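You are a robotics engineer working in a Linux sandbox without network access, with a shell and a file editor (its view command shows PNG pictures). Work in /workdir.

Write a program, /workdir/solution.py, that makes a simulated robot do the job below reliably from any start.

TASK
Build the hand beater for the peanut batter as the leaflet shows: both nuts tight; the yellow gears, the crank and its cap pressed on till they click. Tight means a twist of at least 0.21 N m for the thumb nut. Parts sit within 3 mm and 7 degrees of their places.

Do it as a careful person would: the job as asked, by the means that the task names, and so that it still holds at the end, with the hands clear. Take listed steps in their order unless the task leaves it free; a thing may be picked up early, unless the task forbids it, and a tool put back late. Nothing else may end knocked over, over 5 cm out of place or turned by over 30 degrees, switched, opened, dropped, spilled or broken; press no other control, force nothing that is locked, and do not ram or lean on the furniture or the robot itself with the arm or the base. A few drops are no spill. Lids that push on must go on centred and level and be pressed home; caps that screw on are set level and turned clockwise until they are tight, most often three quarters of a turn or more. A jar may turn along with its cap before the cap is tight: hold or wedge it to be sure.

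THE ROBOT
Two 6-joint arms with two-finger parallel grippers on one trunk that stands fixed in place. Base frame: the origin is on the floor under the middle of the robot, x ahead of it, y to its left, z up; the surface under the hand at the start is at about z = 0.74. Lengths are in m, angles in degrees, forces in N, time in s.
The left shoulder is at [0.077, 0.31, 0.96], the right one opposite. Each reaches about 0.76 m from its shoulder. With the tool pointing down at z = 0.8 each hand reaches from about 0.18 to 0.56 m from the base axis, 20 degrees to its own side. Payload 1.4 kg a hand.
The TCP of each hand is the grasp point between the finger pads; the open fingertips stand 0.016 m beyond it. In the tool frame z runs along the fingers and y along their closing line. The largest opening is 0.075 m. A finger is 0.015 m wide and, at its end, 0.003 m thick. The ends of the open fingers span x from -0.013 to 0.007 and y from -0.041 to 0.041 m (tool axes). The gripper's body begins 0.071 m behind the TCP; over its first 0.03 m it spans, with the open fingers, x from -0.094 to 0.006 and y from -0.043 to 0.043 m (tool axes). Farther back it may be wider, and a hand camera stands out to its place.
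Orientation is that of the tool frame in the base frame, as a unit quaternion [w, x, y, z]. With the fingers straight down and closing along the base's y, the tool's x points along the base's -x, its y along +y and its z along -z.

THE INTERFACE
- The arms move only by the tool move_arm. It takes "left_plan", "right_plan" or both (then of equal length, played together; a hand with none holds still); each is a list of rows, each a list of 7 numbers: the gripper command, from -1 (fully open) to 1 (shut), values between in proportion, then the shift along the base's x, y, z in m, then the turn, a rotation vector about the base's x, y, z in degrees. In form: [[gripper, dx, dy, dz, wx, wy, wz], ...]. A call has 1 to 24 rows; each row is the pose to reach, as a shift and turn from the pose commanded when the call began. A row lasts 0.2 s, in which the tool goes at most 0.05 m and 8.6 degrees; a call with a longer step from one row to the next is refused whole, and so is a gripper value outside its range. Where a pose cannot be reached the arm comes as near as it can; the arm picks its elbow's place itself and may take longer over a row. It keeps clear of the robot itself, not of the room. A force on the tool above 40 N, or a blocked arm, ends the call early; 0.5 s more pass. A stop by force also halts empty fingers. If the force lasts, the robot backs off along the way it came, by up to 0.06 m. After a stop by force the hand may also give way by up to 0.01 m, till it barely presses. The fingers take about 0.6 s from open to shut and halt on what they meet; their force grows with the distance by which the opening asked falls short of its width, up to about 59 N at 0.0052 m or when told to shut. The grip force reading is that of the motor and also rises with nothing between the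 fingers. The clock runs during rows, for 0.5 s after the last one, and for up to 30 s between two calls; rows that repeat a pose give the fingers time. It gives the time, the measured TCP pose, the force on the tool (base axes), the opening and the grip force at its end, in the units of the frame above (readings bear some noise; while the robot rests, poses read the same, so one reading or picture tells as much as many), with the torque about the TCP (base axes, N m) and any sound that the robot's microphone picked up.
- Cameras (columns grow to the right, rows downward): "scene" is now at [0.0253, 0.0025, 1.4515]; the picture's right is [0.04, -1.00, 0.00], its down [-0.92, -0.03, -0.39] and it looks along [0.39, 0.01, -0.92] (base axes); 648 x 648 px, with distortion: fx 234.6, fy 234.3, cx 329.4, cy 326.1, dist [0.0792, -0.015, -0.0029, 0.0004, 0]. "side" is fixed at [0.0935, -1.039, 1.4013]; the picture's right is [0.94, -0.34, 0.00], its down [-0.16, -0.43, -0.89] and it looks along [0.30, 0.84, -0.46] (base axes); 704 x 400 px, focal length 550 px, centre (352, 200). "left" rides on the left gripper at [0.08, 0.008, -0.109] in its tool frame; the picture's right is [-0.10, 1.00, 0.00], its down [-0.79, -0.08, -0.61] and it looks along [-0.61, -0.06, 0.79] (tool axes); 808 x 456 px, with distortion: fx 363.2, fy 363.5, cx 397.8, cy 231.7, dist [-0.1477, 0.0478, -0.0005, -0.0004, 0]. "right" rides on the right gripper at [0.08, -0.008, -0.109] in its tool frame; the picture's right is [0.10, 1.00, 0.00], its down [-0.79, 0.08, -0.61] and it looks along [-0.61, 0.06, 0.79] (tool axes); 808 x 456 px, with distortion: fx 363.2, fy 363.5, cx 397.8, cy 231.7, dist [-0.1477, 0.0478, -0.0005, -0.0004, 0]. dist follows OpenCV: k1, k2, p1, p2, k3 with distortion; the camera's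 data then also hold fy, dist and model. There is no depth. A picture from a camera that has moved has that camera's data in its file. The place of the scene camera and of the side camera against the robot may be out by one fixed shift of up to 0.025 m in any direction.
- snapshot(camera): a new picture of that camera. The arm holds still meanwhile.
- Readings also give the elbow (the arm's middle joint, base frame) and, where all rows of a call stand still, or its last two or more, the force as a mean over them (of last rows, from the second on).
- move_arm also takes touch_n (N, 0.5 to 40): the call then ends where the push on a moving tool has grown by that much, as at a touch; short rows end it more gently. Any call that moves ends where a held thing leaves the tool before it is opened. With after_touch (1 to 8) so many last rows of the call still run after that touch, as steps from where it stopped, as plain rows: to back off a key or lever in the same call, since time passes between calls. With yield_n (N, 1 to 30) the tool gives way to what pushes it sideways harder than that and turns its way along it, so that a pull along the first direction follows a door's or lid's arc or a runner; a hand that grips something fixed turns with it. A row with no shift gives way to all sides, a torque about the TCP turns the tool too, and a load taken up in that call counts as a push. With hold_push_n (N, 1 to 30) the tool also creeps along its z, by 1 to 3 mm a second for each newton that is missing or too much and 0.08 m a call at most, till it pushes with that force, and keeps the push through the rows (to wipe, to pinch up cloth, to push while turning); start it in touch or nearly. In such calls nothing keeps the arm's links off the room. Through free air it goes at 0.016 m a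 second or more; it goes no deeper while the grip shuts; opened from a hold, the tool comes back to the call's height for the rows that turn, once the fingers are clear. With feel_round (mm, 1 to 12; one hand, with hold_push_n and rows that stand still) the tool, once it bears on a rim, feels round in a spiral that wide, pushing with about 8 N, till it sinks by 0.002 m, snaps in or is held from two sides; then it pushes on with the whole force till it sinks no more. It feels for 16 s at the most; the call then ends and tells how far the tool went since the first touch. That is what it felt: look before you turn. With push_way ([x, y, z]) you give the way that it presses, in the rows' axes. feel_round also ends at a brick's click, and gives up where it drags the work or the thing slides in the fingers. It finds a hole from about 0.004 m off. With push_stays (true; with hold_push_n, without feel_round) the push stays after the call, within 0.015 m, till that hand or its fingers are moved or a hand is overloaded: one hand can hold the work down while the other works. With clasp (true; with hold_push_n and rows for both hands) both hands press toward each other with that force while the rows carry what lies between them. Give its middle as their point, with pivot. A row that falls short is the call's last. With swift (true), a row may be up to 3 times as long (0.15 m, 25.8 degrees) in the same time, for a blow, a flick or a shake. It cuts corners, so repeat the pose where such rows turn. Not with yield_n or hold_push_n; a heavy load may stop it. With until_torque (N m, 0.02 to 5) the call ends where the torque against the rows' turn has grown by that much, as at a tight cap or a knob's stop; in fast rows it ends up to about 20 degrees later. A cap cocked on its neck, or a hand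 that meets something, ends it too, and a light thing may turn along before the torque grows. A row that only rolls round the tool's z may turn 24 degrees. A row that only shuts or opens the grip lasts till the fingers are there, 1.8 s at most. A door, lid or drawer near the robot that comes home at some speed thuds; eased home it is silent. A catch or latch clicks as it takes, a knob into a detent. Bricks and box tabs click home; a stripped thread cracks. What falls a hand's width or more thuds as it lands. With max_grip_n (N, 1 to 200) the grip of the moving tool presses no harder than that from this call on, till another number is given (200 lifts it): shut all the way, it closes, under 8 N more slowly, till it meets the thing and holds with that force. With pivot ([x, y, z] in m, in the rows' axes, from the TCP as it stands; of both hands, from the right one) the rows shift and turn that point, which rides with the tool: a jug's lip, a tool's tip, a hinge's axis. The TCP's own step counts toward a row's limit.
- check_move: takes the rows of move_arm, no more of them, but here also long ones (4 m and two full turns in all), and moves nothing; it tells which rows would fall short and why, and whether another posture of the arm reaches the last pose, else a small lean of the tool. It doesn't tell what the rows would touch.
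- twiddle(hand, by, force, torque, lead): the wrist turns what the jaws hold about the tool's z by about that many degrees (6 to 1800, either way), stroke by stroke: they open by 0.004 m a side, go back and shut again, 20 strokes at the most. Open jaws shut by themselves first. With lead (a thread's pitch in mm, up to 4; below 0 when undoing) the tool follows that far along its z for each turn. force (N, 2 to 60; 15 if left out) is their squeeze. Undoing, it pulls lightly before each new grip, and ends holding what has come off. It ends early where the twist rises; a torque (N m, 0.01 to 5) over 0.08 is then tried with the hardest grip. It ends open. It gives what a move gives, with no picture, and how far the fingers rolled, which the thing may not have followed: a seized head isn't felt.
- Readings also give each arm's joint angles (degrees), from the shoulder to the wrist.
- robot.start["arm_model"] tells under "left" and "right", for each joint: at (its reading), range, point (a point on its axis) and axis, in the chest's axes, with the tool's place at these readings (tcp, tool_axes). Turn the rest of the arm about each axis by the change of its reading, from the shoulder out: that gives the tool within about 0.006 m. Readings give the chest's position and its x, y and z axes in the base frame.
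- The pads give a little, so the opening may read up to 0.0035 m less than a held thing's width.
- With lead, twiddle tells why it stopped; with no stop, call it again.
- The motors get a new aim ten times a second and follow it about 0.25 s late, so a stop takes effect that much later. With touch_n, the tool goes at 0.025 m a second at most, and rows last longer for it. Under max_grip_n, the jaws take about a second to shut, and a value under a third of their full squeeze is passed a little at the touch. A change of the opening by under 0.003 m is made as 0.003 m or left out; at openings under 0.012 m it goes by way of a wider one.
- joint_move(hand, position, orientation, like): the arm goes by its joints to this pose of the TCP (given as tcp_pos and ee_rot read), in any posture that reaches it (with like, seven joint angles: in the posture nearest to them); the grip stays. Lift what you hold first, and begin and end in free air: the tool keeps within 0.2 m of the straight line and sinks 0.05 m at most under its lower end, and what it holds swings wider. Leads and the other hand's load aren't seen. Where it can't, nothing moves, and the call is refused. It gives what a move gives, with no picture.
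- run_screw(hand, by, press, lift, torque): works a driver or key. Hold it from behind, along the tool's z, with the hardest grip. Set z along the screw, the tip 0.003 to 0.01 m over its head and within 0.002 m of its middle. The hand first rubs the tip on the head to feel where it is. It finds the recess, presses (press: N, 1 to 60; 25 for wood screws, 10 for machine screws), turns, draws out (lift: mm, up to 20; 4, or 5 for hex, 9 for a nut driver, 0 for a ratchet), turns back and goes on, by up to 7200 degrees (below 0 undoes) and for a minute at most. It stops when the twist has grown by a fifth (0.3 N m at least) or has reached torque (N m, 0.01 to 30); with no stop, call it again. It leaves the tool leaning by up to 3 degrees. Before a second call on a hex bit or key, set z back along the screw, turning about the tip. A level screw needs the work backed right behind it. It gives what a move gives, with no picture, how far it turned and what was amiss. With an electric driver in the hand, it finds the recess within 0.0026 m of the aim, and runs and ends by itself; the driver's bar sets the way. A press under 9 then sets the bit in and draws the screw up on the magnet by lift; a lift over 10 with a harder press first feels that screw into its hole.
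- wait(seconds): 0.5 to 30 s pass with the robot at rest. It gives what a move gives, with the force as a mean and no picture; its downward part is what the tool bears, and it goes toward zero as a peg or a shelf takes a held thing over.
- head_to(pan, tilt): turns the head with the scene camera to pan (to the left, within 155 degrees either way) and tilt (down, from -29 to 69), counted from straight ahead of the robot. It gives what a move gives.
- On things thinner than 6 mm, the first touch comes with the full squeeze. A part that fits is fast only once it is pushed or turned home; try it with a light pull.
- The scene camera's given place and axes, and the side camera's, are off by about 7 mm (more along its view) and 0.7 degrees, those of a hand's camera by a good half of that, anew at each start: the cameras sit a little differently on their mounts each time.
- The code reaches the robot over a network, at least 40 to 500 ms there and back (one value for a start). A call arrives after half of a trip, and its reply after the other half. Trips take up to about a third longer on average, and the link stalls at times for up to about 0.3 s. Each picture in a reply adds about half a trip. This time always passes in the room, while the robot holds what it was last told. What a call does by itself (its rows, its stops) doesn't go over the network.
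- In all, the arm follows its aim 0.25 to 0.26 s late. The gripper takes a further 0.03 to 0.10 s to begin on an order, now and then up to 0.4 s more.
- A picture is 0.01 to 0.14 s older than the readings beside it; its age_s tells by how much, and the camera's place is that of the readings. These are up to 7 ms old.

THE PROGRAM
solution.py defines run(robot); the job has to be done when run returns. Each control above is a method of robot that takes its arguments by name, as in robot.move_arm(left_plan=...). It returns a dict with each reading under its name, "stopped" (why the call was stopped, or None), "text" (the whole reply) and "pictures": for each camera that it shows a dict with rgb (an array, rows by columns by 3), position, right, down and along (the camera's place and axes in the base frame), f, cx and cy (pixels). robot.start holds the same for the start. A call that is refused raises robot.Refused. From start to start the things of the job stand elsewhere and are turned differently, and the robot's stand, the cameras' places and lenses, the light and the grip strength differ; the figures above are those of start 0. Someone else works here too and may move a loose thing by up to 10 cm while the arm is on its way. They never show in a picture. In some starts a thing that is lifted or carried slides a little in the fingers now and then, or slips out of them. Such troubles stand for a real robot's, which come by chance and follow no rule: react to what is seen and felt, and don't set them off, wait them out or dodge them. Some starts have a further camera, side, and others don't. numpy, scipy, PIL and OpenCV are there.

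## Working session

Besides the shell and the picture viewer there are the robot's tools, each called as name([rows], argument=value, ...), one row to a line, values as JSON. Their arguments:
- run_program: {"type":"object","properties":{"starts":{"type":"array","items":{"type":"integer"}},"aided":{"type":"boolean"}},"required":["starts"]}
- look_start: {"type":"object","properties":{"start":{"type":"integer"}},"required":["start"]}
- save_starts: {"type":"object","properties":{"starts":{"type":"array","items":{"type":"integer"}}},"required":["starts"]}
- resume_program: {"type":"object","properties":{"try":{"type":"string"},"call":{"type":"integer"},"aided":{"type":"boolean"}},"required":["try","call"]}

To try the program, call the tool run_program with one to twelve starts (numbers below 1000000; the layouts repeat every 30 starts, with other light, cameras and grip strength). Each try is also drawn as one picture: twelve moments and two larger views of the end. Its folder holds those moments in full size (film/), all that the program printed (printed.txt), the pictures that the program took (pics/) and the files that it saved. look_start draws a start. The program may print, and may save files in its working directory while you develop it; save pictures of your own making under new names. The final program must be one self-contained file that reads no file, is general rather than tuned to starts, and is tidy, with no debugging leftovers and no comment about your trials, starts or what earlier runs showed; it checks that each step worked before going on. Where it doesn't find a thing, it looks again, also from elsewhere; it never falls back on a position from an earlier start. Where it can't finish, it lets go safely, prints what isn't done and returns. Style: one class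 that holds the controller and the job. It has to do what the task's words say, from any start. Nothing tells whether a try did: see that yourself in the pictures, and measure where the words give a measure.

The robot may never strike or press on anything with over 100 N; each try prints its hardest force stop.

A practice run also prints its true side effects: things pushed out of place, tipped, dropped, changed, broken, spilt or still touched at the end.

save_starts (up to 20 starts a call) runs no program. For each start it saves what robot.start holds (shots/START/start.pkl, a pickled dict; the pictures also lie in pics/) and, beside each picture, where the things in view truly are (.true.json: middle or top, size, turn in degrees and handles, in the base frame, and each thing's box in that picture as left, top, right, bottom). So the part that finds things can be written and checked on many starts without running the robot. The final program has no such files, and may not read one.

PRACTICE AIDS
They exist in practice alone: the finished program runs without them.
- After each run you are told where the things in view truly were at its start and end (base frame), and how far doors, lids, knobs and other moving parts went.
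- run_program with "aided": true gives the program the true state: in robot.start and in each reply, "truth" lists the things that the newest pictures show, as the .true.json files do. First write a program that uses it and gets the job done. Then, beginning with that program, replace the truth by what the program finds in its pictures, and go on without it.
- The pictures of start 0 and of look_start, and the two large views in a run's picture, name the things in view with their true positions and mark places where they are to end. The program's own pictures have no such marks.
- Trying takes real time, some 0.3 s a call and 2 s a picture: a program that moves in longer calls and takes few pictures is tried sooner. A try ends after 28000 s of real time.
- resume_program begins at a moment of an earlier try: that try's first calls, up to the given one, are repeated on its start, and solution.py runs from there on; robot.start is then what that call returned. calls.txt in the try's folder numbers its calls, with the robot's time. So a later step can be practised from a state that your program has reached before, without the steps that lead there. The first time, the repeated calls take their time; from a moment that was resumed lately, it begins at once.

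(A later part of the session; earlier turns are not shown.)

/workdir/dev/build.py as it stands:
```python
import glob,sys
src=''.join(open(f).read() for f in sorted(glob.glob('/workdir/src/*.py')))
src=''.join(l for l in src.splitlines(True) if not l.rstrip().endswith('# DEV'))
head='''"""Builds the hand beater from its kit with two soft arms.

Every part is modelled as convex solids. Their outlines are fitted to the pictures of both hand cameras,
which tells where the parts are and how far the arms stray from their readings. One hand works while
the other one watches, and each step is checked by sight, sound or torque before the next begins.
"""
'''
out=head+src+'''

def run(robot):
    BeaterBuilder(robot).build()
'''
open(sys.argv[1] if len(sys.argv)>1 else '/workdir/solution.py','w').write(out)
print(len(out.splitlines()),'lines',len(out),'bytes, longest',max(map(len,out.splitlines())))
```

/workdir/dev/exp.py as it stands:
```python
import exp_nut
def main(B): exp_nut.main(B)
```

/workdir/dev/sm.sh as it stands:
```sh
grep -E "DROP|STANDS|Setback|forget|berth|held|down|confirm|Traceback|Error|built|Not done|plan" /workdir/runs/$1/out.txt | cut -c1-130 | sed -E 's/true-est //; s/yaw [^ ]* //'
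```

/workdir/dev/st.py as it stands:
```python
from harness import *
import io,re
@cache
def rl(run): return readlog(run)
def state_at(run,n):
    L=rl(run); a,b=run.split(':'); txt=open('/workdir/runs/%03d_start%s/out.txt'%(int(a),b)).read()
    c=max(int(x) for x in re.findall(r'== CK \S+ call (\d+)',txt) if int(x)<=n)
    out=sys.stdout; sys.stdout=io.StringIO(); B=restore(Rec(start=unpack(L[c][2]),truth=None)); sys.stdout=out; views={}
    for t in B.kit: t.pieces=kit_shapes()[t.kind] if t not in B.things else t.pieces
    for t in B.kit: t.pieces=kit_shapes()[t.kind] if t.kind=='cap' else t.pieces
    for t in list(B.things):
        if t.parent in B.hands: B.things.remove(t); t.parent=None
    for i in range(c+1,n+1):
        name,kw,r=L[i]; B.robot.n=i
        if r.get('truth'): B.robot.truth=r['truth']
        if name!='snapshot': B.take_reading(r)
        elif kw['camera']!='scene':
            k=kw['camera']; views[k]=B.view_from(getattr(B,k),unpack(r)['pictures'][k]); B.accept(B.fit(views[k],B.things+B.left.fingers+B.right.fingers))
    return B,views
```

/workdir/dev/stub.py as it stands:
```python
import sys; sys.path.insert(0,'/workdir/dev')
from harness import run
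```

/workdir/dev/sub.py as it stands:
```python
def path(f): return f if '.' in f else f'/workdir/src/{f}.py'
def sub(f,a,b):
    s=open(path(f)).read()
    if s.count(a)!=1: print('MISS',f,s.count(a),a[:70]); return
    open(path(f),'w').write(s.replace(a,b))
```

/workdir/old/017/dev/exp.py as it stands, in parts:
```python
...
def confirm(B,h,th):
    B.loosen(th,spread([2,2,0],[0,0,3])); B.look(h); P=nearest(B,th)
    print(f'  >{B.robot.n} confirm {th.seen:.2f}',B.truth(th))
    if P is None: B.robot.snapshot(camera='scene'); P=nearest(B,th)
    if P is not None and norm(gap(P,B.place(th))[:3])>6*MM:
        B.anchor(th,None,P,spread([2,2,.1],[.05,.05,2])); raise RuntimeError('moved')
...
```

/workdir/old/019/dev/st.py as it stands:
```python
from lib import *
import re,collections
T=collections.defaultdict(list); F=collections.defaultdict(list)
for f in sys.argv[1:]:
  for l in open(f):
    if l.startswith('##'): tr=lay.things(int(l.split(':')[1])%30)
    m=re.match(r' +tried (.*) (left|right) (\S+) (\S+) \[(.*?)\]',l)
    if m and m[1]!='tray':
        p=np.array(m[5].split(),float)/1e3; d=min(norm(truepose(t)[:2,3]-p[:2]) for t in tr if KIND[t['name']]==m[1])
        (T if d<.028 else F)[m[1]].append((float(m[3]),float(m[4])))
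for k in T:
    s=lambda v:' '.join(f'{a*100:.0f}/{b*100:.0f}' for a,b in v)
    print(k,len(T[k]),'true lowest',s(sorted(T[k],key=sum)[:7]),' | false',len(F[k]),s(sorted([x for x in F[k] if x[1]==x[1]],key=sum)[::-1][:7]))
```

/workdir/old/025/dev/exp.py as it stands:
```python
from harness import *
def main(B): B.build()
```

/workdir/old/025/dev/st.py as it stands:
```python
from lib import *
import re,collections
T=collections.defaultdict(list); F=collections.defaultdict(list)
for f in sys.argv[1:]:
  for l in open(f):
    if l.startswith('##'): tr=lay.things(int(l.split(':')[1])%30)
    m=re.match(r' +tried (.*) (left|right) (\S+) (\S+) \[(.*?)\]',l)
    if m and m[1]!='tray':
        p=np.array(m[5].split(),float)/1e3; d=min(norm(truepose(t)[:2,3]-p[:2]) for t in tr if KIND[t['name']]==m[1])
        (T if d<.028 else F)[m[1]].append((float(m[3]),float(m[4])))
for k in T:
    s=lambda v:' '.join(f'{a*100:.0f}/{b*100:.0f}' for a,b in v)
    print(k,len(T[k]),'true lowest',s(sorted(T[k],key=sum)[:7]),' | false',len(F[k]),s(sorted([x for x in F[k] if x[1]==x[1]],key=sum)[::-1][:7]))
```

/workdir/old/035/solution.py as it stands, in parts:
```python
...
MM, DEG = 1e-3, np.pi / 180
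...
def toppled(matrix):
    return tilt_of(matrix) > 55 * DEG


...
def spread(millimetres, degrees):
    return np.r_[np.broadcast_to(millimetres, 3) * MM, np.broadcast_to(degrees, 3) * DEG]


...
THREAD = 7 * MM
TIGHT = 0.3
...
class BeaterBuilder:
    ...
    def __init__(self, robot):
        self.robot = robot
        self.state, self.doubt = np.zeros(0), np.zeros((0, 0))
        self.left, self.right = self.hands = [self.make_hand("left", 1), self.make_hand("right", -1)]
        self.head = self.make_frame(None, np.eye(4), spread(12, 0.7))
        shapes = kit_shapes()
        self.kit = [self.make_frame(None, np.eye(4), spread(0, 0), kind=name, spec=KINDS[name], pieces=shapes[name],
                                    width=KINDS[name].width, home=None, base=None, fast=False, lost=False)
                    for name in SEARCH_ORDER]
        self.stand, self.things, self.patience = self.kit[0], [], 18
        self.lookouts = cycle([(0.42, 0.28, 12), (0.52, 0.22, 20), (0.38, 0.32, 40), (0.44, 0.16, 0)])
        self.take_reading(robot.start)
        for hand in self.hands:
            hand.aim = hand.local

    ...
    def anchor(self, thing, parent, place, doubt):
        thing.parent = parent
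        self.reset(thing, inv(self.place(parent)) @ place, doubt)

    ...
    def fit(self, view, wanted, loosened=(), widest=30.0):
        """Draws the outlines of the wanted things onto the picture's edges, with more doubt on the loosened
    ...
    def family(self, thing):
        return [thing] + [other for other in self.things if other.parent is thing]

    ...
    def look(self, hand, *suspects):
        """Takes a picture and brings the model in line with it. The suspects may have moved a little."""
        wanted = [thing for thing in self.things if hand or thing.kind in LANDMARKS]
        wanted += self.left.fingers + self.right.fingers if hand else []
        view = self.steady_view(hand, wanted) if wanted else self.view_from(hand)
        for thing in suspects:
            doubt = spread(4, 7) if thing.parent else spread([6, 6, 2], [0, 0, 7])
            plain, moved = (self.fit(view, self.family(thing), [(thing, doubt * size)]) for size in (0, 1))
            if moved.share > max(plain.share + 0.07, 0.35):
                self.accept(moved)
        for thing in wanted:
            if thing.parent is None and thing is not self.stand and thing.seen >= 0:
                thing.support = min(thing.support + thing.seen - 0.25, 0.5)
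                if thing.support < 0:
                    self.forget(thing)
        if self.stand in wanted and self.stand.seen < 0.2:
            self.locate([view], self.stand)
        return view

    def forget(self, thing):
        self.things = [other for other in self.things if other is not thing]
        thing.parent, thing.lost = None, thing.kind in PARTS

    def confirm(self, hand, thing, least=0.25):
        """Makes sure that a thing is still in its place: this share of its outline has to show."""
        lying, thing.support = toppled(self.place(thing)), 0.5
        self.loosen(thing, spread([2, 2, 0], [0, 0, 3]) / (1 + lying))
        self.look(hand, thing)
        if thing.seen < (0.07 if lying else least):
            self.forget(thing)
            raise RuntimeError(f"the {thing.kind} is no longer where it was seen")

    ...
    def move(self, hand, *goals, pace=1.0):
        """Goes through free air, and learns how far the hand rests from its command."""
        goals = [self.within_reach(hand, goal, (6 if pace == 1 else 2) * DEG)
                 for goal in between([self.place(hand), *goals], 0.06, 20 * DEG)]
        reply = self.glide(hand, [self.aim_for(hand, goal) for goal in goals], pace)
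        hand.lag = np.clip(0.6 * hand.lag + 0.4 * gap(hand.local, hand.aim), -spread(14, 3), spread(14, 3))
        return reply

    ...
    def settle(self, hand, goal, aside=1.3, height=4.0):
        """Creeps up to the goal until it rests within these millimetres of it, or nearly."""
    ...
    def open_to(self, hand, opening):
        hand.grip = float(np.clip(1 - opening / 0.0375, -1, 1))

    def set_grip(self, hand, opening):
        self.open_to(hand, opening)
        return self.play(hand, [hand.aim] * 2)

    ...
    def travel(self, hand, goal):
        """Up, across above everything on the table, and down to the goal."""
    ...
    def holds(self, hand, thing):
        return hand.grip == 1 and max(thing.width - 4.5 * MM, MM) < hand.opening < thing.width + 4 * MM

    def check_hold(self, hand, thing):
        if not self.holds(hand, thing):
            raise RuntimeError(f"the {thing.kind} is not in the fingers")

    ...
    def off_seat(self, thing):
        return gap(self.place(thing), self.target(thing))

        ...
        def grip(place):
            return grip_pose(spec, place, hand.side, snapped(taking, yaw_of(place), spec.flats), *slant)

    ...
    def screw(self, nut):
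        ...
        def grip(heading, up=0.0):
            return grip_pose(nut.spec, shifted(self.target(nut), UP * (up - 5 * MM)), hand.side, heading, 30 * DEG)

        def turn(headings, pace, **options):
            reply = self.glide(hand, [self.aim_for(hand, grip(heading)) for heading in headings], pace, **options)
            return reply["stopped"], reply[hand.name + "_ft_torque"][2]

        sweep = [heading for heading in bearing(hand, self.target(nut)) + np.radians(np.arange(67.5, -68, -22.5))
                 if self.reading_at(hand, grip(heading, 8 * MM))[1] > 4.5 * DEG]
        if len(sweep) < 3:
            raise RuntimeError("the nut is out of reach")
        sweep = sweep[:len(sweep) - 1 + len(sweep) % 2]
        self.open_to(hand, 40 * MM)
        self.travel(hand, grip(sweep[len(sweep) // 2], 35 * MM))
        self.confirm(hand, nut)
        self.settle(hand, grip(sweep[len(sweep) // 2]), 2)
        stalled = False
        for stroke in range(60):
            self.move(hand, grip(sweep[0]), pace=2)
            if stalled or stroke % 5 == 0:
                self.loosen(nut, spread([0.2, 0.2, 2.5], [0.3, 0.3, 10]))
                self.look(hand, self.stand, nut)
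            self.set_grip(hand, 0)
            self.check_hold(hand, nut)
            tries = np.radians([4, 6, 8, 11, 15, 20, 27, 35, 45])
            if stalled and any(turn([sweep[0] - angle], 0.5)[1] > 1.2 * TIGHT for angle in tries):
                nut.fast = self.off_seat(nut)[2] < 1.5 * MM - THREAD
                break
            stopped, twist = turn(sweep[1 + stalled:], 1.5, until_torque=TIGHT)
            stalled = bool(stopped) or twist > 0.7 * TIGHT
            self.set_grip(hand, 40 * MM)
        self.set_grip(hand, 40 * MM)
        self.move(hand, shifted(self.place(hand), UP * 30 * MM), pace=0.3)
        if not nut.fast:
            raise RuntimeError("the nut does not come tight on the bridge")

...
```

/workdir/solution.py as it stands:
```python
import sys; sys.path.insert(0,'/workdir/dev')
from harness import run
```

resume_program(try="036_start324", call=514, aided=true)

```text
start 324: the program ran to its end; ended at 1138 s after 65 calls; force stops 0; side effects: none; picture: runs/039_start324/film.png
truly, at the start (base frame, m): beater stand middle [0.493, 0.06, 0.808], turned -100.0 degrees; beater bowl middle [0.427, 0.354, 0.778], turned -90.0 degrees; gear deck middle [0.605, -0.19, 0.771], turned -90.0 degrees; spacer sleeve middle [0.522, 0.25, 0.781], turned -90.0 degrees; beater whisk middle [0.612, 0.315, 0.795], turned -90.0 degrees; spacer sleeve middle [0.462, 0.249, 0.781], turned -90.0 degrees; beater whisk middle [0.612, 0.25, 0.795], turned -90.0 degrees; large gear middle [0.462, -0.125, 0.778], turned -90.0 degrees; gear bridge middle [0.53, -0.19, 0.767], turned -90.0 degrees; small gear middle [0.387, -0.115, 0.758], turned -90.0 degrees; thumb nut middle [0.387, -0.255, 0.755], turned -90.0 degrees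; small gear middle [0.387, -0.185, 0.758], turned -90.0 degrees; thumb nut middle [0.387, -0.315, 0.755], turned -90.0 degrees; beater crank middle [0.462, -0.233, 0.767], turned -90.0 degrees; hub cap middle [0.462, -0.315, 0.755], turned -90.0 degrees; whisk tray middle [0.502, 0.35, 0.778], turned -90.0 degrees
truly, at the end (base frame, m): beater stand middle [0.492, 0.06, 0.808], turned -100.0 degrees; beater bowl middle [0.492, 0.061, 0.782], turned -133.0 degrees; gear deck middle [0.492, 0.06, 0.831], turned -100.0 degrees; spacer sleeve middle [0.507, 0.139, 0.785], turned -104.0 degrees; beater whisk middle [0.485, 0.023, 0.805], turned -113.0 degrees; spacer sleeve middle [0.478, -0.019, 0.785], turned -149.0 degrees; beater whisk middle [0.498, 0.097, 0.805], turned -122.0 degrees; large gear middle [0.492, 0.06, 0.856], turned -80.0 degrees; gear bridge middle [0.493, 0.06, 0.845], turned -100.0 degrees; small gear middle [0.498, 0.097, 0.846], turned -70.0 degrees; thumb nut middle [0.507, 0.139, 0.871], turned -80.0 degrees; small gear middle [0.485, 0.023, 0.846], turned -70.0 degrees; thumb nut middle [0.478, -0.018, 0.871], turned -94.0 degrees; beater crank middle [0.462, -0.233, 0.767], turned -90.0 degrees; hub cap middle [0.462, -0.315, 0.755], turned -90.0 degrees; whisk tray middle [0.502, 0.35, 0.778], turned -90.0 degrees
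real 197 cpu 6 calls 579 pics 28
```

```bash
cd /workdir; grep -E "NUT|restored|Trace" runs/039_start324/out.txt | cut -c1-90; grep -n "== CK" runs/025_start68/out.txt | tail -5;  grep -n "== CK" runs/033_start210/out.txt | tail -12; cd dev; python - < w3.py
```

```text
restored /workdir/ck/514_10649.0_257.9_311.2_976.8_479.4_-20.7_914.0.pkl [10649.    258.  
NUT right before true-est [-0.2 -1.5 -0.2] yaw -87.0/-81 tilt 0 z [124 138] 
NUT 0 0.09 [1.2, -0.1, 1.2] 45.6 0.0262 [-0.2 -0.5 -0.2] yaw -87.0/-81 tilt 0 z [124 138] 
NUT 1 0.22 [2.1, -1.2, 1.3] 45.4 0.0262 [-0.2 -0.5 -0.2] yaw -87.0/-81 tilt 0 z [124 138] 
NUT 2 0.38 [0.9, -2.5, 0.1] 45.0 0.0262 [-0.2 -0.5 -0.2] yaw -88.0/-81 tilt 0 z [124 138] 
NUT 3 0.47 [1.5, -0.8, 1.6] 44.3 0.0262 [-0.2 -0.5 -0.2] yaw -88.0/-81 tilt 0 z [124 138] 
NUT 4 0.49 [1.3, 0.3, 2.3] 43.9 0.0262 [-0.2 -0.5 -0.2] yaw -89.0/-81 tilt 0 z [124 138] 
NUT 5 0.54 [2.2, -0.3, 1.6] 42.9 0.0262 [-0.2 -0.5 -0.2] yaw -90.0/-81 tilt 0 z [124 138] 
NUT 6 0.53 [2.6, -1.0, 2.4] 42.0 0.0262 [-0.2 -0.5 -0.2] yaw -91.0/-81 tilt 0 z [124 138] 
NUT 8 0.55 [1.3, -0.8, 2.1] 40.2 0.0262 [-0.2 -0.5 -0.2] yaw -92.0/-81 tilt 0 z [124 138] 
NUT 10 0.82 [0.5, -4.1, 0.8] 38.4 0.0262 [-0.2 -0.5 -0.2] yaw -94.0/-81 tilt 0 z [124 138]
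NUT left before true-est [2.6 -1.3 -0.5] yaw -63.0/-60 tilt 0 z [124 138] 
NUT 0 -0.01 [0.0, -0.3, 2.0] -11.1 0.0265 [2.6 -1.3 -0.5] yaw -63.0/-60 tilt 0 z [124 138]
NUT 1 0.36 [-7.6, 2.0, 0.1] -11.3 0.0265 [2.6 -1.3 -0.5] yaw -63.0/-60 tilt 0 z [124 138] 
NUT 2 0.25 [-3.4, -0.4, 0.4] -11.3 0.0265 [2.6 -1.3 -0.5] yaw -63.0/-60 tilt 0 z [124 138]
NUT 3 0.22 [1.0, -0.6, 0.5] -12.1 0.0265 [2.6 -1.3 -0.5] yaw -63.0/-60 tilt 0 z [124 138] 
NUT 4 0.27 [0.4, -0.5, 1.5] -12.9 0.0262 [2.6 -1.3 -0.5] yaw -63.0/-60 tilt 0 z [124 138] 
NUT 5 0.27 [-2.1, -0.1, 0.1] -14.0 0.0262 [2.6 -1.3 -0.5] yaw -63.0/-60 tilt 0 z [124 138]
NUT 6 0.29 [-3.4, 0.7, 1.0] -15.2 0.0262 [2.6 -1.3 -0.5] yaw -63.0/-60 tilt 0 z [124 138] 
NUT 8 0.48 [-4.9, -0.4, 1.5] -16.8 0.0262 [2.6 -1.3 -0.5] yaw -63.0/-60 tilt 0 z [124 138]
NUT 10 0.42 [-1.8, 0.3, -0.6] -18.5 0.0259 [2.6 -1.3 -0.5] yaw -64.0/-60 tilt 0 z [124 138
NUT 12 0.35 [-2.3, 0.2, 0.2] -20.4 0.0259 [2.6 -1.3 -0.5] yaw -65.0/-60 tilt 0 z [124 138]
NUT 15 0.43 [-2.6, -1.4, 2.2] -23.2 0.0259 [2.6 -1.3 -0.5] yaw -67.0/-60 tilt 0 z [124 138
NUT 18 0.47 [-5.1, 0.2, 0.0] -26.3 0.0259 [2.6 -1.3 -0.5] yaw -70.0/-60 tilt 0 z [124 138]
NUT 22 0.47 [-2.7, -0.2, -0.3] -29.8 0.0259 [2.6 -1.3 -0.5] yaw -73.0/-60 tilt 0 z [124 13
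NUT 26 0.59 [-2.8, -0.9, 0.5] -33.5 0.0259 [2.6 -1.3 -0.5] yaw -77.0/-60 tilt 0 z [124 138
NUT 30 0.8 [5.0, -4.9, 0.8] -37.5 0.0259 [2.6 -1.3 -0.5] yaw -80.0/-60 tilt 0 z [124 138] 
591:== CK 3 call 399 clock 815.5 pics 130
629:== CK 3 call 426 clock 862.5 pics 140
738:== CK 2 call 510 clock 1067.5 pics 146
784:== CK 1 call 541 clock 1128.1 pics 156
825:== CK 0 call 569 clock 1179.1 pics 166
318:== CK 9 call 206 clock 406.4 pics 81
360:== CK 8 call 237 clock 451.4 pics 93
402:== CK 7 call 265 clock 502.4 pics 103
447:== CK 6 call 295 clock 547.0 pics 113
488:== CK 5 call 324 clock 588.8 pics 123
528:== CK 4 call 353 clock 634.7 pics 133
553:== CK setback call 370 clock 661.0 pics 137
603:== CK 4 call 406 clock 723.0 pics 150
711:== CK 3 call 489 clock 907.7 pics 156
782:== CK setback call 525 clock 1070.1 pics 177
849:== CK setback call 561 clock 1220.6 pics 198
919:== CK setback call 597 clock 1350.5 pics 219
77
[[-7.7   1.    0.37  1.5   1.    6.  ]
 [-7.7   1.41  0.37  1.8   1.    6.71]
 [-7.5   2.24  0.38  2.36  2.    9.31]
 [-7.3   4.    0.45  3.1   5.   13.93]
 [-7.06 12.52  0.59  3.84  7.   17.69]
 [-5.94 17.27  0.71  4.    8.   19.42]
 [-2.9  17.89  0.78  4.7   8.   20.  ]]
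[-7.1   3.16  0.75  4.    7.   14.87] ('025_start60/', 'right', '95.', '-40.', False)
[-7.3  13.93  0.51  3.    7.   13.93] ('025_start61/', 'right', '103.', '-32.', False)
[-7.2  10.77  0.45  3.    3.   16.97] ('025_start64/', 'right', '102.', '-33.', False)
[-7.5  10.    0.49  3.5   6.   12.  ] ('025_start65/', 'left', '51.', '-84.', False)
[-6.9   3.16  0.37  3.5   3.   16.28] ('025_start65/', 'right', '79.', '-11.', False)
[-7.2  15.23  0.47  1.8   1.   17.03] ('025_start66/', 'right', '105.', '-30.', False)
[-7.5  10.63  0.59  2.9   3.   10.63] ('025_start67/', 'left', '45.', '-90.', False)
[-7.2   3.16  0.55  3.3   7.   17.69] ('025_start67/', 'right', '99.', '-36.', False)
[-7.3  17.46  0.57  1.5   1.   17.69] ('025_start68/', 'right', '103.', '-32.', False)
[-7.2   3.    0.49  2.8   6.   19.42] ('025_start69/', 'right', '96.', '-39.', False)
[-6.9   4.12  0.38  3.    2.   17.8 ] ('025_start77/', 'right', '77.', '-13.', False)
[-7.1  10.    0.59  3.2   5.   14.04] ('032_start200', 'left', '48.', '-87.', False)
[-7.5  10.44  0.41  2.    3.   15.56] ('032_start200', 'right', '102.', '-33.', False)
[-7.2  10.82  0.46  3.5   2.   17.69] ('032_start201', 'right', '99.', '-36.', False)
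[-7.2   4.12  0.58  3.9   8.   16.28] ('032_start205', 'right', '103.', '-32.', False)
[-6.8   4.    0.37  2.5   4.   19.42] ('032_start206', 'right', '55.', '10.', False)
[-2.9  14.56  0.67  2.3   4.   16.55] ('032_start208', 'right', '100.', '10.', True)
[-7.1   3.    0.48  3.9   6.   14.14] ('032_start208', 'right', '77.', '-13.', False)
[-7.5  12.04  0.42  2.5   1.   14.56] ('033_start210', 'left', '42.', '-93.', False)
[-7.3  11.18  0.4   3.2   2.   16.97] ('033_start212', 'right', '103.', '-32.', False)
[-7.3  10.    0.68  3.5   6.   10.  ] ('033_start213', 'left', '48.', '-87.', False)
[-7.2   7.07  0.44  2.9   3.   16.28] ('033_start214', 'right', '102.', '-33.', False)
[-7.2   2.83  0.39  3.2   6.   14.04] ('033_start215', 'left', '50.', '-85.', False)
[-7.1   3.    0.56  3.9   5.   16.4 ] ('033_start215', 'right', '80.', '-10.', False)
[-7.2  11.18  0.52  3.6   5.   16.4 ] ('033_start216', 'right', '105.', '-30.', False)
[-7.4   2.24  0.5   2.7   3.   14.14] ('033_start217', 'right', '99.', '-36.', False)
[-7.4   4.12  0.4   2.8   6.   17.03] ('033_start218', 'right', '103.', '-32.', False)
[-7.3   1.    0.53  3.7   7.   20.  ] ('033_start219', 'right', '96.', '-39.', False)
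[-7.4  14.87  0.6   2.4   3.   16.28] ('034_start211', 'right', '103.', '-32.', False)
[-7.3   4.    0.41  2.7   7.   15.62] ('036_start310', 'right', '103.', '-32.', False)
[-7.2   3.    0.47  3.7   7.   15.56] ('036_start311', 'right', '101.', '-34.', False)
[-7.2   4.    0.48  3.2   7.   16.28] ('036_start322', 'right', '99.', '-36.', False)
[-7.1   3.61  0.39  2.9   6.   16.12] ('036_start323', 'left', '50.', '-85.', False)
[-7.2  10.2   0.78  3.8   6.   19.1 ] ('036_start323', 'right', '103.', '-32.', False)
[-7.3  12.21  0.46  1.8   1.   12.21] ('036_start324', 'left', '48.', '-87.', False)
[-7.2   5.1   0.39  3.3   4.   14.87] ('036_start324', 'right', '102.', '-33.', False)
[-7.2  13.    0.37  2.4   3.   17.03] ('036_start325', 'right', '102.', '-33.', False)
[-7.    3.    0.37  3.5   1.   17.49] ('036_start326', 'right', '54.', '9.', False)
[-5.   17.09  0.45  2.5   2.   17.09] ('036_start328', 'right', '100.', '10.', True)
[-7.1   8.25  0.4   3.2   8.   14.87] ('036_start328', 'right', '77.', '-13.', False)
[-7.2  10.44  0.5   3.5   5.   14.87] ('036_start329', 'right', '97.', '-38.', False)
[-7.1   2.    0.54  4.7   7.   15.  ] ('036_start330', 'right', '95.', '-40.', False)
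[-7.3  17.89  0.54  2.2   2.   19.1 ] ('036_start331', 'right', '103.', '-32.', False)
stand 8.6
bridge 1.4
nut -0.5
[ 27.  56.  45.  69.  62. -63.] [[-148.  -88.    2.  -88.    2. -118.]
 [ 173.  118.  175.   88.  178.  118.]]
```

```bash
cd /workdir; cp old/035/solution.py solution.py; cd dev; python - <<'E'
from sub import sub
sub('j_job','''            return reply["stopped"], reply[hand.name + "_ft_torque"][2]

''','''            return max(reply[hand.name + "_ft_torque"][2], TIGHT * bool(reply["stopped"]))

        def creep(start):
            """Turns in short steps. Tells whether several in a row met a firm twist, and the last twist."""
            firmness = 0.0
            for heading in start - np.radians(np.arange(4, 45, 4)):
                twist = turn([heading], 0.5)
                firmness = firmness + twist if twist > 1.2 * TIGHT else 0.0
                if firmness > 3.6 * TIGHT:
                    return True, twist
            return False, twist

''')
sub('j_job','''        self.open_to(hand, 40 * MM)
        self.travel(hand, grip(sweep[len(sweep) // 2], 35 * MM))
        self.confirm(hand, nut)
        self.settle(hand, grip(sweep[len(sweep) // 2]), 2)
        stalled = False
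        for stroke in range(60):
            self.move(hand, grip(sweep[0]), pace=2)
''','''        middle, twist = len(sweep) // 2, 0.0
        self.open_to(hand, 40 * MM)
        self.travel(hand, grip(sweep[middle], 35 * MM))
        self.confirm(hand, nut)
        self.settle(hand, grip(sweep[middle]), 2)
        for stroke in range(60):
            stalled = twist > 0.7 * TIGHT
            start = sweep[middle - 1 if stalled else 0]
            self.move(hand, grip(start), pace=2)
''')
sub('j_job','''            tries = np.radians([4, 6, 8, 11, 15, 20, 27, 35, 45])
            if stalled and any(turn([sweep[0] - angle], 0.5)[1] > 1.2 * TIGHT for angle in tries):
                nut.fast = self.off_seat(nut)[2] < 1.5 * MM - THREAD
                break
            stopped, twist = turn(sweep[1 + stalled:], 1.5, until_torque=TIGHT)
            stalled = bool(stopped) or twist > 0.7 * TIGHT
''','''            firm, twist = creep(start) if stalled else (False, turn(sweep[1:], 1.5, until_torque=TIGHT))
            if firm:
                nut.fast = self.off_seat(nut)[2] < MM - THREAD
                break
''')
sub('h_seeing','''            plain, moved = (self.fit(view, self.family(thing), [(thing, doubt * size)]) for size in (0, 1))
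            if moved.share > max(plain.share + 0.07, 0.35):
''','''            plain, *others = (self.fit(view, self.family(thing), [(thing, doubt * size)]) for size in (0, 0.3, 1))
            moved = max(others, key=lambda fitted: fitted.share)
            if moved.share > max(plain.share + 0.06, 0.35):
''')
sub('h_seeing','spread([2, 2, 0], [0, 0, 3]) / (1 + lying)','spread([0.7, 0.7, 0], [0, 0, 1.2])')
sub('g_model','''cycle([(0.42, 0.28, 12), (0.52, 0.22, 20), (0.38, 0.32, 40), (0.44, 0.16, 0)])''','''cycle([(0.42, 0.28, 12), (0.52, 0.22, 20), (0.38, 0.32, 40), (0.66, 0.3, 5), (0.44, 0.16, 0)])''')
E
printf 'from harness import *\ndef main(B): B.build() if B.robot.last["clock"]<1 else B.work()\n' > exp.py; cd ..; python dev/build.py /tmp/s.py; cat runs/035_start310/printed.txt; bash dev/sm.sh 036_start310 | head -40
```

```text
1528 lines 81235 bytes, longest 119
Setback: the whisk is not in the fingers
Setback: the whisk is not in the fingers
Setback: the whisk is not in the fingers
Setback: the nut is no longer where it was seen
The beater is built.
  > forget whisk [-19.5 2.8 0.0] tilt 0 z [12 98] 
   plan bowl left 1.55 [ 25.   0.  -0. -45.]
  >12 confirm 0.72 [-3.3 -0.6 -0.9] tilt 0 z [8 68] 
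  >14 confirm 0.68 [-3.1 -0.3 -1.0] tilt 0 z [8 68] 
  >17 confirm 0.63 [-2.9 -0.2 -1.0] tilt 0 z [8 68] 
  >20 held bowl [2.8 -4.4 3.5 3.9 -0.2 -2.0] [-3.3 0.2 -0.6] tilt 4 z [24 95] 
  >34 down bowl [0.6 0.2 -0.2 0.0 -0.1 -0.0] 
Setback: out of place: bowl
   plan bowl left 1.55 [ 25.   0. -45. -45.]
  >65 confirm 0.74 [-5.5 0.9 0.1] tilt 0 z [12 72] 
  >67 confirm 0.73 [-5.6 0.8 0.1] tilt 0 z [12 72] 
  >75 confirm 0.69 [-5.6 0.6 0.1] tilt 0 z [12 72] 
  >79 held bowl [3.1 -5.1 4.7 4.7 -0.5 -2.0] [-5.3 0.8 0.1] tilt 4 z [27 98] 
   #81 l 9r d[1.4 -0.7 118.6 3.4 -3.6 -0.4] z970.2 F[-0 -0 -0] T[0.00 -0.01 0.03] o0.0/37 lag[0.0 0.0 0.0 0.0 0.0 0.0] {'swift': F
Setback: the bowl is not in the fingers
  > forget bowl [-98.7 -48.5 -160.6] tilt 12 z [-9 86] 
   plan bowl left 1.55 [ 25.   0. -45. -45.]
  >105 confirm 0.67 [-5.7 -0.8 0.2] tilt 12 z [-9 86] 
  >107 confirm 0.67 [-5.6 -0.9 0.1] tilt 12 z [-9 86] 
  >109 confirm 0.70 [-5.3 -1.3 -0.1] tilt 12 z [-9 86] 
  >112 held bowl [3.1 -4.8 3.0 5.3 -0.4 0.2] [-5.4 -0.3 -0.6] tilt 4 z [22 93] 
  >128 down bowl [0.9 -1.5 -0.7 0.0 -0.2 0.2] 
   plan sleeve left 1.25 [ 30.   0.  -0. -75.]
  >146 confirm 0.58 [-4.8 -1.7 -0.4] tilt 0 z [8 74] 
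  >148 confirm 0.60 [-4.9 -1.7 -0.4] tilt 0 z [8 74] 
  >152 confirm 0.68 [-5.0 -1.6 -0.4] tilt 0 z [8 74] 
  >155 held sleeve [0.3 0.3 -1.5 0.0 -0.9 0.4] [-3.7 -1.6 -1.7] tilt 0 z [28 94] 
  >167 down sleeve [-1.0 0.6 -0.9 0.2 0.0 -0.1] 
   plan sleeve left 0.99 [ 25.   0.  -0. -75.]
  >173 confirm 0.55 [-4.8 -1.1 -0.4] tilt 0 z [8 74] 
  >175 confirm 0.56 [-4.9 -1.1 -0.4] tilt 0 z [8 74] 
  >179 confirm 0.61 [-4.8 -1.1 -0.4] tilt 0 z [8 74] 
  >182 held sleeve [-0.9 -0.6 -0.9 0.8 -0.0 -0.2] [-4.9 -1.4 -0.9] tilt 1 z [26 92] 
  >193 down sleeve [0.5 0.3 -0.4 0.2 -0.0 -0.1] 
   plan deck right 1.49 [25.  0. 30. 29.]
  >199 confirm 0.62 [-6.4 -1.4 -0.4] tilt 0 z [18 44] 
  >201 confirm 0.58 [-6.5 -1.4 -0.4] tilt 0 z [18 44] 
  >203 confirm 0.56 [-6.5 -1.4 -0.4] tilt 0 z [18 44] 
  >206 held deck [-0.4 0.0 -0.9 -0.1 -0.3 0.1] [-6.3 -1.4 -0.3] tilt 3 z [22 51] 
  >218 down deck [-0.8 -0.7 -0.6 -0.0 -0.3 -0.2] 
```

```bash
cd /workdir; cd dev; python - <<'E'
from sub import sub
sub('j_job','''        self.set_grip(hand, 0)
        self.check_hold(hand, thing)
        self.anchor(thing, hand,''','''        self.set_grip(hand, 0)
        if not self.holds(hand, thing):
            if not toppled(thing.berth):
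                self.forget(thing)
            raise RuntimeError(f"the fingers miss the {thing.kind}")
        self.anchor(thing, hand,''')
E
cd ..; cat dev/exp.py; python dev/build.py /tmp/s.py; cp dev/stub.py solution.py; df -h /workdir | tail -1
```

```text
from harness import *
def main(B): B.build() if B.robot.last["clock"]<1 else B.work()
1531 lines 81383 bytes, longest 119
/dev/vda        252G   26G   56G  32% /
```

run_program(starts=[310,323,328,208,324,312,320,206], aided=true)

```text
start 310: the program ran to its end; ended at 1126 s after 589 calls; force stops 0; side effects: none; picture: runs/040_start310/film.png
truly, at the start (base frame, m): beater stand middle [0.451, 0.059, 0.808], turned -90.0 degrees; beater bowl middle [0.372, 0.383, 0.778], turned -90.0 degrees; gear deck middle [0.558, -0.193, 0.771], turned -90.0 degrees; spacer sleeve middle [0.468, 0.279, 0.781], turned -90.0 degrees; beater whisk middle [0.558, 0.344, 0.795], turned -90.0 degrees; spacer sleeve middle [0.408, 0.278, 0.781], turned -90.0 degrees; beater whisk middle [0.558, 0.279, 0.795], turned -90.0 degrees; large gear middle [0.414, -0.129, 0.778], turned -90.0 degrees; gear bridge middle [0.483, -0.193, 0.767], turned -90.0 degrees; small gear middle [0.339, -0.119, 0.758], turned -90.0 degrees; thumb nut middle [0.34, -0.259, 0.755], turned -90.0 degrees; small gear middle [0.34, -0.189, 0.758], turned -90.0 degrees; thumb nut middle [0.341, -0.319, 0.755], turned -90.0 degrees; beater crank middle [0.415, -0.237, 0.767], turned -90.0 degrees; hub cap middle [0.416, -0.319, 0.755], turned -90.0 degrees; gear tray middle [0.45, -0.214, 0.749], turned -90.0 degrees
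truly, at the end (base frame, m): beater stand middle [0.451, 0.058, 0.808], turned -90.0 degrees; beater bowl middle [0.451, 0.059, 0.782], turned -134.0 degrees; gear deck middle [0.45, 0.058, 0.831], turned -90.0 degrees; spacer sleeve middle [0.451, 0.138, 0.785], turned -165.0 degrees; beater whisk middle [0.45, 0.021, 0.805], turned -121.0 degrees; spacer sleeve middle [0.45, -0.021, 0.785], turned -163.0 degrees; beater whisk middle [0.45, 0.095, 0.805], turned -123.0 degrees; large gear middle [0.45, 0.057, 0.857], turned -71.0 degrees; gear bridge middle [0.451, 0.058, 0.845], turned -90.0 degrees; small gear middle [0.45, 0.095, 0.846], turned -60.0 degrees; thumb nut middle [0.45, 0.138, 0.871], turned -77.0 degrees; small gear middle [0.45, 0.021, 0.846], turned -60.0 degrees; thumb nut middle [0.451, -0.022, 0.871], turned -89.0 degrees; beater crank middle [0.45, 0.033, 0.894], turned -90.0 degrees; hub cap middle [0.45, 0.057, 0.901], turned -44.0 degrees; whisk tray middle [0.447, 0.378, 0.778], turned -90.0 degrees
real 2054 cpu 202 calls 589 pics 166

start 323: the program ran to its end; ended at 1207 s after 603 calls; force stops 0; side effects: none; picture: runs/040_start323/film.png
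truly, at the start (base frame, m): beater stand middle [0.498, 0.076, 0.808], turned -108.0 degrees; beater bowl middle [0.426, 0.379, 0.778], turned -91.0 degrees; gear deck middle [0.605, -0.19, 0.771], turned -90.0 degrees; spacer sleeve middle [0.519, 0.272, 0.781], turned -91.0 degrees; beater whisk middle [0.61, 0.336, 0.795], turned -91.0 degrees; spacer sleeve middle [0.459, 0.273, 0.781], turned -91.0 degrees; beater whisk middle [0.609, 0.271, 0.795], turned -91.0 degrees; large gear middle [0.462, -0.125, 0.778], turned -90.0 degrees; gear bridge middle [0.53, -0.19, 0.767], turned -90.0 degrees; small gear middle [0.387, -0.115, 0.758], turned -90.0 degrees; thumb nut middle [0.387, -0.255, 0.755], turned -90.0 degrees; small gear middle [0.387, -0.185, 0.758], turned -90.0 degrees; thumb nut middle [0.387, -0.315, 0.755], turned -90.0 degrees; beater crank middle [0.462, -0.233, 0.767], turned -90.0 degrees; hub cap middle [0.462, -0.315, 0.755], turned -90.0 degrees; whisk tray middle [0.501, 0.373, 0.778], turned -91.0 degrees
truly, at the end (base frame, m): beater stand middle [0.498, 0.076, 0.808], turned -108.0 degrees; beater bowl middle [0.497, 0.076, 0.782], turned -133.0 degrees; gear deck middle [0.497, 0.076, 0.831], turned -108.0 degrees; spacer sleeve middle [0.522, 0.152, 0.785], turned -106.0 degrees; beater whisk middle [0.485, 0.041, 0.805], turned -121.0 degrees; spacer sleeve middle [0.472, 0.0, 0.785], turned -106.0 degrees; beater whisk middle [0.508, 0.111, 0.805], turned -113.0 degrees; large gear middle [0.497, 0.075, 0.857], turned -68.0 degrees; gear bridge middle [0.498, 0.075, 0.845], turned -108.0 degrees; small gear middle [0.485, 0.041, 0.846], turned -78.0 degrees; thumb nut middle [0.522, 0.152, 0.871], turned -72.0 degrees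; small gear middle [0.508, 0.111, 0.846], turned -48.0 degrees; thumb nut middle [0.473, 0.0, 0.871], turned -100.0 degrees; beater crank middle [0.49, 0.052, 0.894], turned -107.0 degrees; hub cap middle [0.497, 0.075, 0.901], turned -45.0 degrees; whisk tray middle [0.501, 0.373, 0.778], turned -91.0 degrees
real 2261 cpu 200 calls 603 pics 170

start 328: the program ran to its end; ended at 1160 s after 656 calls; force stops 0; side effects: none; picture: runs/040_start328/film.png
truly, at the start (base frame, m): beater stand middle [0.495, 0.061, 0.808], turned -88.0 degrees; beater bowl middle [0.417, 0.357, 0.778], turned -91.0 degrees; gear deck middle [0.604, -0.191, 0.771], turned -88.0 degrees; spacer sleeve middle [0.511, 0.251, 0.781], turned -91.0 degrees; beater whisk middle [0.601, 0.315, 0.795], turned -91.0 degrees; spacer sleeve middle [0.451, 0.251, 0.781], turned -91.0 degrees; beater whisk middle [0.601, 0.25, 0.795], turned -91.0 degrees; large gear middle [0.459, -0.13, 0.778], turned -88.0 degrees; gear bridge middle [0.529, -0.193, 0.767], turned -88.0 degrees; small gear middle [0.384, -0.123, 0.758], turned -88.0 degrees; thumb nut middle [0.388, -0.263, 0.755], turned -88.0 degrees; small gear middle [0.386, -0.193, 0.758], turned -88.0 degrees; thumb nut middle [0.39, -0.323, 0.755], turned -88.0 degrees; beater crank middle [0.462, -0.239, 0.767], turned -88.0 degrees; hub cap middle [0.464, -0.32, 0.755], turned -88.0 degrees; whisk tray middle [0.492, 0.351, 0.778], turned -91.0 degrees
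truly, at the end (base frame, m): beater stand middle [0.493, 0.06, 0.808], turned -89.0 degrees; beater bowl middle [0.493, 0.059, 0.782], turned -120.0 degrees; gear deck middle [0.493, 0.059, 0.831], turned -89.0 degrees; spacer sleeve middle [0.491, 0.14, 0.785], turned -166.0 degrees; beater whisk middle [0.492, 0.098, 0.805], turned -124.0 degrees; spacer sleeve middle [0.495, -0.02, 0.785], turned -152.0 degrees; beater whisk middle [0.493, 0.022, 0.805], turned -121.0 degrees; large gear middle [0.493, 0.059, 0.857], turned -71.0 degrees; gear bridge middle [0.493, 0.059, 0.845], turned -89.0 degrees; small gear middle [0.492, 0.098, 0.846], turned -89.0 degrees; thumb nut middle [0.491, 0.14, 0.871], turned -77.0 degrees; small gear middle [0.493, 0.022, 0.846], turned -89.0 degrees; thumb nut middle [0.495, -0.02, 0.871], turned -89.0 degrees; beater crank middle [0.492, 0.035, 0.894], turned -91.0 degrees; hub cap middle [0.493, 0.058, 0.901], turned -43.0 degrees; whisk tray middle [0.491, 0.351, 0.778], turned -91.0 degrees
real 2293 cpu 213 calls 656 pics 175

start 208: the program ran to its end; ended at 1148 s after 654 calls; force stops 0; side effects: none; picture: runs/040_start208/film.png
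truly, at the start (base frame, m): beater stand middle [0.495, 0.061, 0.808], turned -88.0 degrees; beater bowl middle [0.417, 0.357, 0.778], turned -91.0 degrees; gear deck middle [0.604, -0.191, 0.771], turned -88.0 degrees; spacer sleeve middle [0.511, 0.251, 0.781], turned -91.0 degrees; beater whisk middle [0.601, 0.315, 0.795], turned -91.0 degrees; spacer sleeve middle [0.451, 0.251, 0.781], turned -91.0 degrees; beater whisk middle [0.601, 0.25, 0.795], turned -91.0 degrees; large gear middle [0.459, -0.13, 0.778], turned -88.0 degrees; gear bridge middle [0.529, -0.193, 0.767], turned -88.0 degrees; small gear middle [0.384, -0.123, 0.758], turned -88.0 degrees; thumb nut middle [0.388, -0.263, 0.755], turned -88.0 degrees; small gear middle [0.386, -0.193, 0.758], turned -88.0 degrees; thumb nut middle [0.39, -0.323, 0.755], turned -88.0 degrees; beater crank middle [0.462, -0.239, 0.767], turned -88.0 degrees; hub cap middle [0.464, -0.32, 0.755], turned -88.0 degrees; whisk tray middle [0.492, 0.351, 0.778], turned -91.0 degrees
truly, at the end (base frame, m): beater stand middle [0.493, 0.059, 0.808], turned -88.0 degrees; beater bowl middle [0.494, 0.06, 0.782], turned -120.0 degrees; gear deck middle [0.493, 0.06, 0.831], turned -89.0 degrees; spacer sleeve middle [0.491, 0.14, 0.785], turned -167.0 degrees; beater whisk middle [0.492, 0.097, 0.805], turned -123.0 degrees; spacer sleeve middle [0.495, -0.02, 0.785], turned -165.0 degrees; beater whisk middle [0.494, 0.022, 0.805], turned -122.0 degrees; large gear middle [0.493, 0.059, 0.857], turned -68.0 degrees; gear bridge middle [0.494, 0.059, 0.845], turned -89.0 degrees; small gear middle [0.492, 0.097, 0.846], turned -89.0 degrees; thumb nut middle [0.491, 0.139, 0.871], turned -75.0 degrees;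 small gear middle [0.494, 0.022, 0.846], turned -89.0 degrees; thumb nut middle [0.496, -0.021, 0.871], turned -104.0 degrees; beater crank middle [0.495, 0.035, 0.894], turned -87.0 degrees; hub cap middle [0.493, 0.058, 0.901], turned -42.0 degrees; whisk tray middle [0.491, 0.351, 0.778], turned -91.0 degrees
real 2334 cpu 211 calls 654 pics 169

start 324: the program ran to its end; ended at 1196 s after 586 calls; force stops 0; side effects: none; picture: runs/040_start324/film.png
truly, at the start (base frame, m): beater stand middle [0.493, 0.06, 0.808], turned -100.0 degrees; beater bowl middle [0.427, 0.354, 0.778], turned -90.0 degrees; gear deck middle [0.605, -0.19, 0.771], turned -90.0 degrees; spacer sleeve middle [0.522, 0.25, 0.781], turned -90.0 degrees; beater whisk middle [0.612, 0.315, 0.795], turned -90.0 degrees; spacer sleeve middle [0.462, 0.249, 0.781], turned -90.0 degrees; beater whisk middle [0.612, 0.25, 0.795], turned -90.0 degrees; large gear middle [0.462, -0.125, 0.778], turned -90.0 degrees; gear bridge middle [0.53, -0.19, 0.767], turned -90.0 degrees; small gear middle [0.387, -0.115, 0.758], turned -90.0 degrees; thumb nut middle [0.387, -0.255, 0.755], turned -90.0 degrees; small gear middle [0.387, -0.185, 0.758], turned -90.0 degrees; thumb nut middle [0.387, -0.315, 0.755], turned -90.0 degrees; beater crank middle [0.462, -0.233, 0.767], turned -90.0 degrees; hub cap middle [0.462, -0.315, 0.755], turned -90.0 degrees; whisk tray middle [0.502, 0.35, 0.778], turned -90.0 degrees
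truly, at the end (base frame, m): beater stand middle [0.493, 0.059, 0.808], turned -100.0 degrees; beater bowl middle [0.493, 0.06, 0.782], turned -133.0 degrees; gear deck middle [0.492, 0.059, 0.831], turned -100.0 degrees; spacer sleeve middle [0.507, 0.138, 0.785], turned -106.0 degrees; beater whisk middle [0.486, 0.022, 0.805], turned -120.0 degrees; spacer sleeve middle [0.479, -0.019, 0.785], turned -151.0 degrees; beater whisk middle [0.499, 0.095, 0.805], turned -120.0 degrees; large gear middle [0.492, 0.059, 0.857], turned -81.0 degrees; gear bridge middle [0.493, 0.059, 0.845], turned -100.0 degrees; small gear middle [0.499, 0.095, 0.846], turned -71.0 degrees; thumb nut middle [0.507, 0.138, 0.871], turned -73.0 degrees; small gear middle [0.486, 0.022, 0.846], turned -72.0 degrees; thumb nut middle [0.479, -0.019, 0.871], turned -91.0 degrees; beater crank middle [0.488, 0.035, 0.894], turned -100.0 degrees; hub cap middle [0.492, 0.058, 0.901], turned -45.0 degrees; whisk tray middle [0.502, 0.35, 0.778], turned -90.0 degrees
real 2205 cpu 203 calls 586 pics 166

start 312: the program ran to its end; ended at 1145 s after 599 calls; force stops 0; side effects: none; picture: runs/040_start312/film.png
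truly, at the start (base frame, m): beater stand middle [0.491, 0.046, 0.808], turned -94.0 degrees; beater bowl middle [0.415, 0.321, 0.778], turned -85.0 degrees; gear deck middle [0.605, -0.24, 0.771], turned -90.0 degrees; spacer sleeve middle [0.518, 0.224, 0.781], turned -85.0 degrees; beater whisk middle [0.603, 0.296, 0.795], turned -85.0 degrees; spacer sleeve middle [0.459, 0.219, 0.781], turned -85.0 degrees; beater whisk middle [0.608, 0.231, 0.795], turned -85.0 degrees; large gear middle [0.462, -0.175, 0.778], turned -90.0 degrees; gear bridge middle [0.53, -0.24, 0.767], turned -90.0 degrees; small gear middle [0.387, -0.165, 0.758], turned -90.0 degrees; thumb nut middle [0.387, -0.305, 0.755], turned -90.0 degrees; small gear middle [0.387, -0.235, 0.758], turned -90.0 degrees; thumb nut middle [0.387, -0.365, 0.755], turned -90.0 degrees; beater crank middle [0.462, -0.283, 0.767], turned -90.0 degrees; hub cap middle [0.462, -0.365, 0.755], turned -90.0 degrees; gear tray middle [0.497, -0.26, 0.749], turned -90.0 degrees
truly, at the end (base frame, m): beater stand middle [0.491, 0.046, 0.808], turned -94.0 degrees; beater bowl middle [0.491, 0.047, 0.782], turned -128.0 degrees; gear deck middle [0.49, 0.045, 0.831], turned -94.0 degrees; spacer sleeve middle [0.497, 0.126, 0.785], turned -144.0 degrees; beater whisk middle [0.487, 0.008, 0.805], turned -115.0 degrees; spacer sleeve middle [0.484, -0.034, 0.785], turned -132.0 degrees; beater whisk middle [0.493, 0.082, 0.805], turned -110.0 degrees; large gear middle [0.49, 0.045, 0.857], turned -56.0 degrees; gear bridge middle [0.491, 0.045, 0.845], turned -95.0 degrees; small gear middle [0.487, 0.008, 0.846], turned -95.0 degrees; thumb nut middle [0.497, 0.125, 0.871], turned -71.0 degrees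; small gear middle [0.493, 0.082, 0.846], turned -65.0 degrees; thumb nut middle [0.485, -0.034, 0.871], turned -45.0 degrees; beater crank middle [0.488, 0.021, 0.894], turned -95.0 degrees; hub cap middle [0.49, 0.044, 0.901], turned -45.0 degrees; whisk tray middle [0.49, 0.322, 0.778], turned -85.0 degrees
real 2176 cpu 196 calls 599 pics 168

start 320: the program ran to its end; ended at 1384 s after 618 calls; force stops 0; side effects: none; picture: runs/040_start320/film.png
truly, at the start (base frame, m): beater stand middle [0.481, 0.066, 0.808], turned -92.0 degrees; beater bowl middle [0.412, 0.374, 0.778], turned -87.0 degrees; gear deck middle [0.605, -0.19, 0.771], turned -90.0 degrees; spacer sleeve middle [0.512, 0.274, 0.781], turned -87.0 degrees; beater whisk middle [0.598, 0.344, 0.795], turned -87.0 degrees; spacer sleeve middle [0.452, 0.271, 0.781], turned -87.0 degrees; beater whisk middle [0.602, 0.279, 0.795], turned -87.0 degrees; large gear middle [0.462, -0.125, 0.778], turned -90.0 degrees; gear bridge middle [0.53, -0.19, 0.767], turned -90.0 degrees; small gear middle [0.387, -0.115, 0.758], turned -90.0 degrees; thumb nut middle [0.387, -0.255, 0.755], turned -90.0 degrees; small gear middle [0.387, -0.185, 0.758], turned -90.0 degrees; thumb nut middle [0.387, -0.315, 0.755], turned -90.0 degrees; beater crank middle [0.462, -0.233, 0.767], turned -90.0 degrees; hub cap middle [0.462, -0.315, 0.755], turned -90.0 degrees; whisk tray middle [0.487, 0.373, 0.778], turned -87.0 degrees
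truly, at the end (base frame, m): beater stand middle [0.48, 0.065, 0.808], turned -92.0 degrees; beater bowl middle [0.481, 0.066, 0.782], turned -131.0 degrees; gear deck middle [0.48, 0.065, 0.831], turned -93.0 degrees; spacer sleeve middle [0.484, 0.146, 0.785], turned -161.0 degrees; beater whisk middle [0.478, 0.028, 0.805], turned -151.0 degrees; spacer sleeve middle [0.477, -0.014, 0.785], turned -150.0 degrees; beater whisk middle [0.482, 0.103, 0.805], turned -118.0 degrees; large gear middle [0.48, 0.065, 0.857], turned -53.0 degrees; gear bridge middle [0.481, 0.065, 0.845], turned -93.0 degrees; small gear middle [0.482, 0.103, 0.846], turned -63.0 degrees; thumb nut middle [0.484, 0.145, 0.871], turned -77.0 degrees; small gear middle [0.478, 0.028, 0.846], turned -63.0 degrees; thumb nut middle [0.477, -0.014, 0.871], turned -91.0 degrees; beater crank middle [0.479, 0.041, 0.894], turned -93.0 degrees; hub cap middle [0.48, 0.064, 0.901], turned -45.0 degrees; whisk tray middle [0.486, 0.373, 0.778], turned -87.0 degrees
real 2423 cpu 218 calls 618 pics 186

start 206: the program ran to its end; ended at 1390 s after 748 calls; force stops 0; side effects: none; picture: runs/040_start206/film.png
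truly, at the start (base frame, m): beater stand middle [0.506, 0.073, 0.808], turned -69.0 degrees; beater bowl middle [0.413, 0.361, 0.778], turned -86.0 degrees; gear deck middle [0.605, -0.19, 0.771], turned -90.0 degrees; spacer sleeve middle [0.515, 0.264, 0.781], turned -86.0 degrees; beater whisk middle [0.6, 0.336, 0.795], turned -86.0 degrees; spacer sleeve middle [0.456, 0.259, 0.781], turned -86.0 degrees; beater whisk middle [0.605, 0.271, 0.795], turned -86.0 degrees; large gear middle [0.462, -0.125, 0.778], turned -90.0 degrees; gear bridge middle [0.53, -0.19, 0.767], turned -90.0 degrees; small gear middle [0.387, -0.115, 0.758], turned -90.0 degrees; thumb nut middle [0.387, -0.255, 0.755], turned -90.0 degrees; small gear middle [0.387, -0.185, 0.758], turned -90.0 degrees; thumb nut middle [0.387, -0.315, 0.755], turned -90.0 degrees; beater crank middle [0.462, -0.233, 0.767], turned -90.0 degrees; hub cap middle [0.462, -0.315, 0.755], turned -90.0 degrees; whisk tray middle [0.488, 0.362, 0.778], turned -86.0 degrees
truly, at the end (base frame, m): beater stand middle [0.504, 0.072, 0.808], turned -69.0 degrees; beater bowl middle [0.505, 0.072, 0.782], turned -115.0 degrees; gear deck middle [0.504, 0.071, 0.831], turned -69.0 degrees; spacer sleeve middle [0.476, 0.147, 0.785], turned -154.0 degrees; beater whisk middle [0.517, 0.036, 0.805], turned -130.0 degrees; spacer sleeve middle [0.533, -0.003, 0.785], turned -131.0 degrees; beater whisk middle [0.491, 0.107, 0.805], turned -105.0 degrees; large gear middle [0.505, 0.071, 0.857], turned -71.0 degrees; gear bridge middle [0.505, 0.071, 0.845], turned -69.0 degrees; small gear middle [0.517, 0.036, 0.846], turned -69.0 degrees; thumb nut middle [0.533, -0.003, 0.871], turned -85.0 degrees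; small gear middle [0.491, 0.107, 0.846], turned -69.0 degrees; thumb nut middle [0.476, 0.146, 0.871], turned -74.0 degrees; beater crank middle [0.514, 0.049, 0.894], turned -67.0 degrees; hub cap middle [0.505, 0.07, 0.901], turned -57.0 degrees; whisk tray middle [0.487, 0.362, 0.778], turned -86.0 degrees
real 2611 cpu 223 calls 748 pics 182
```

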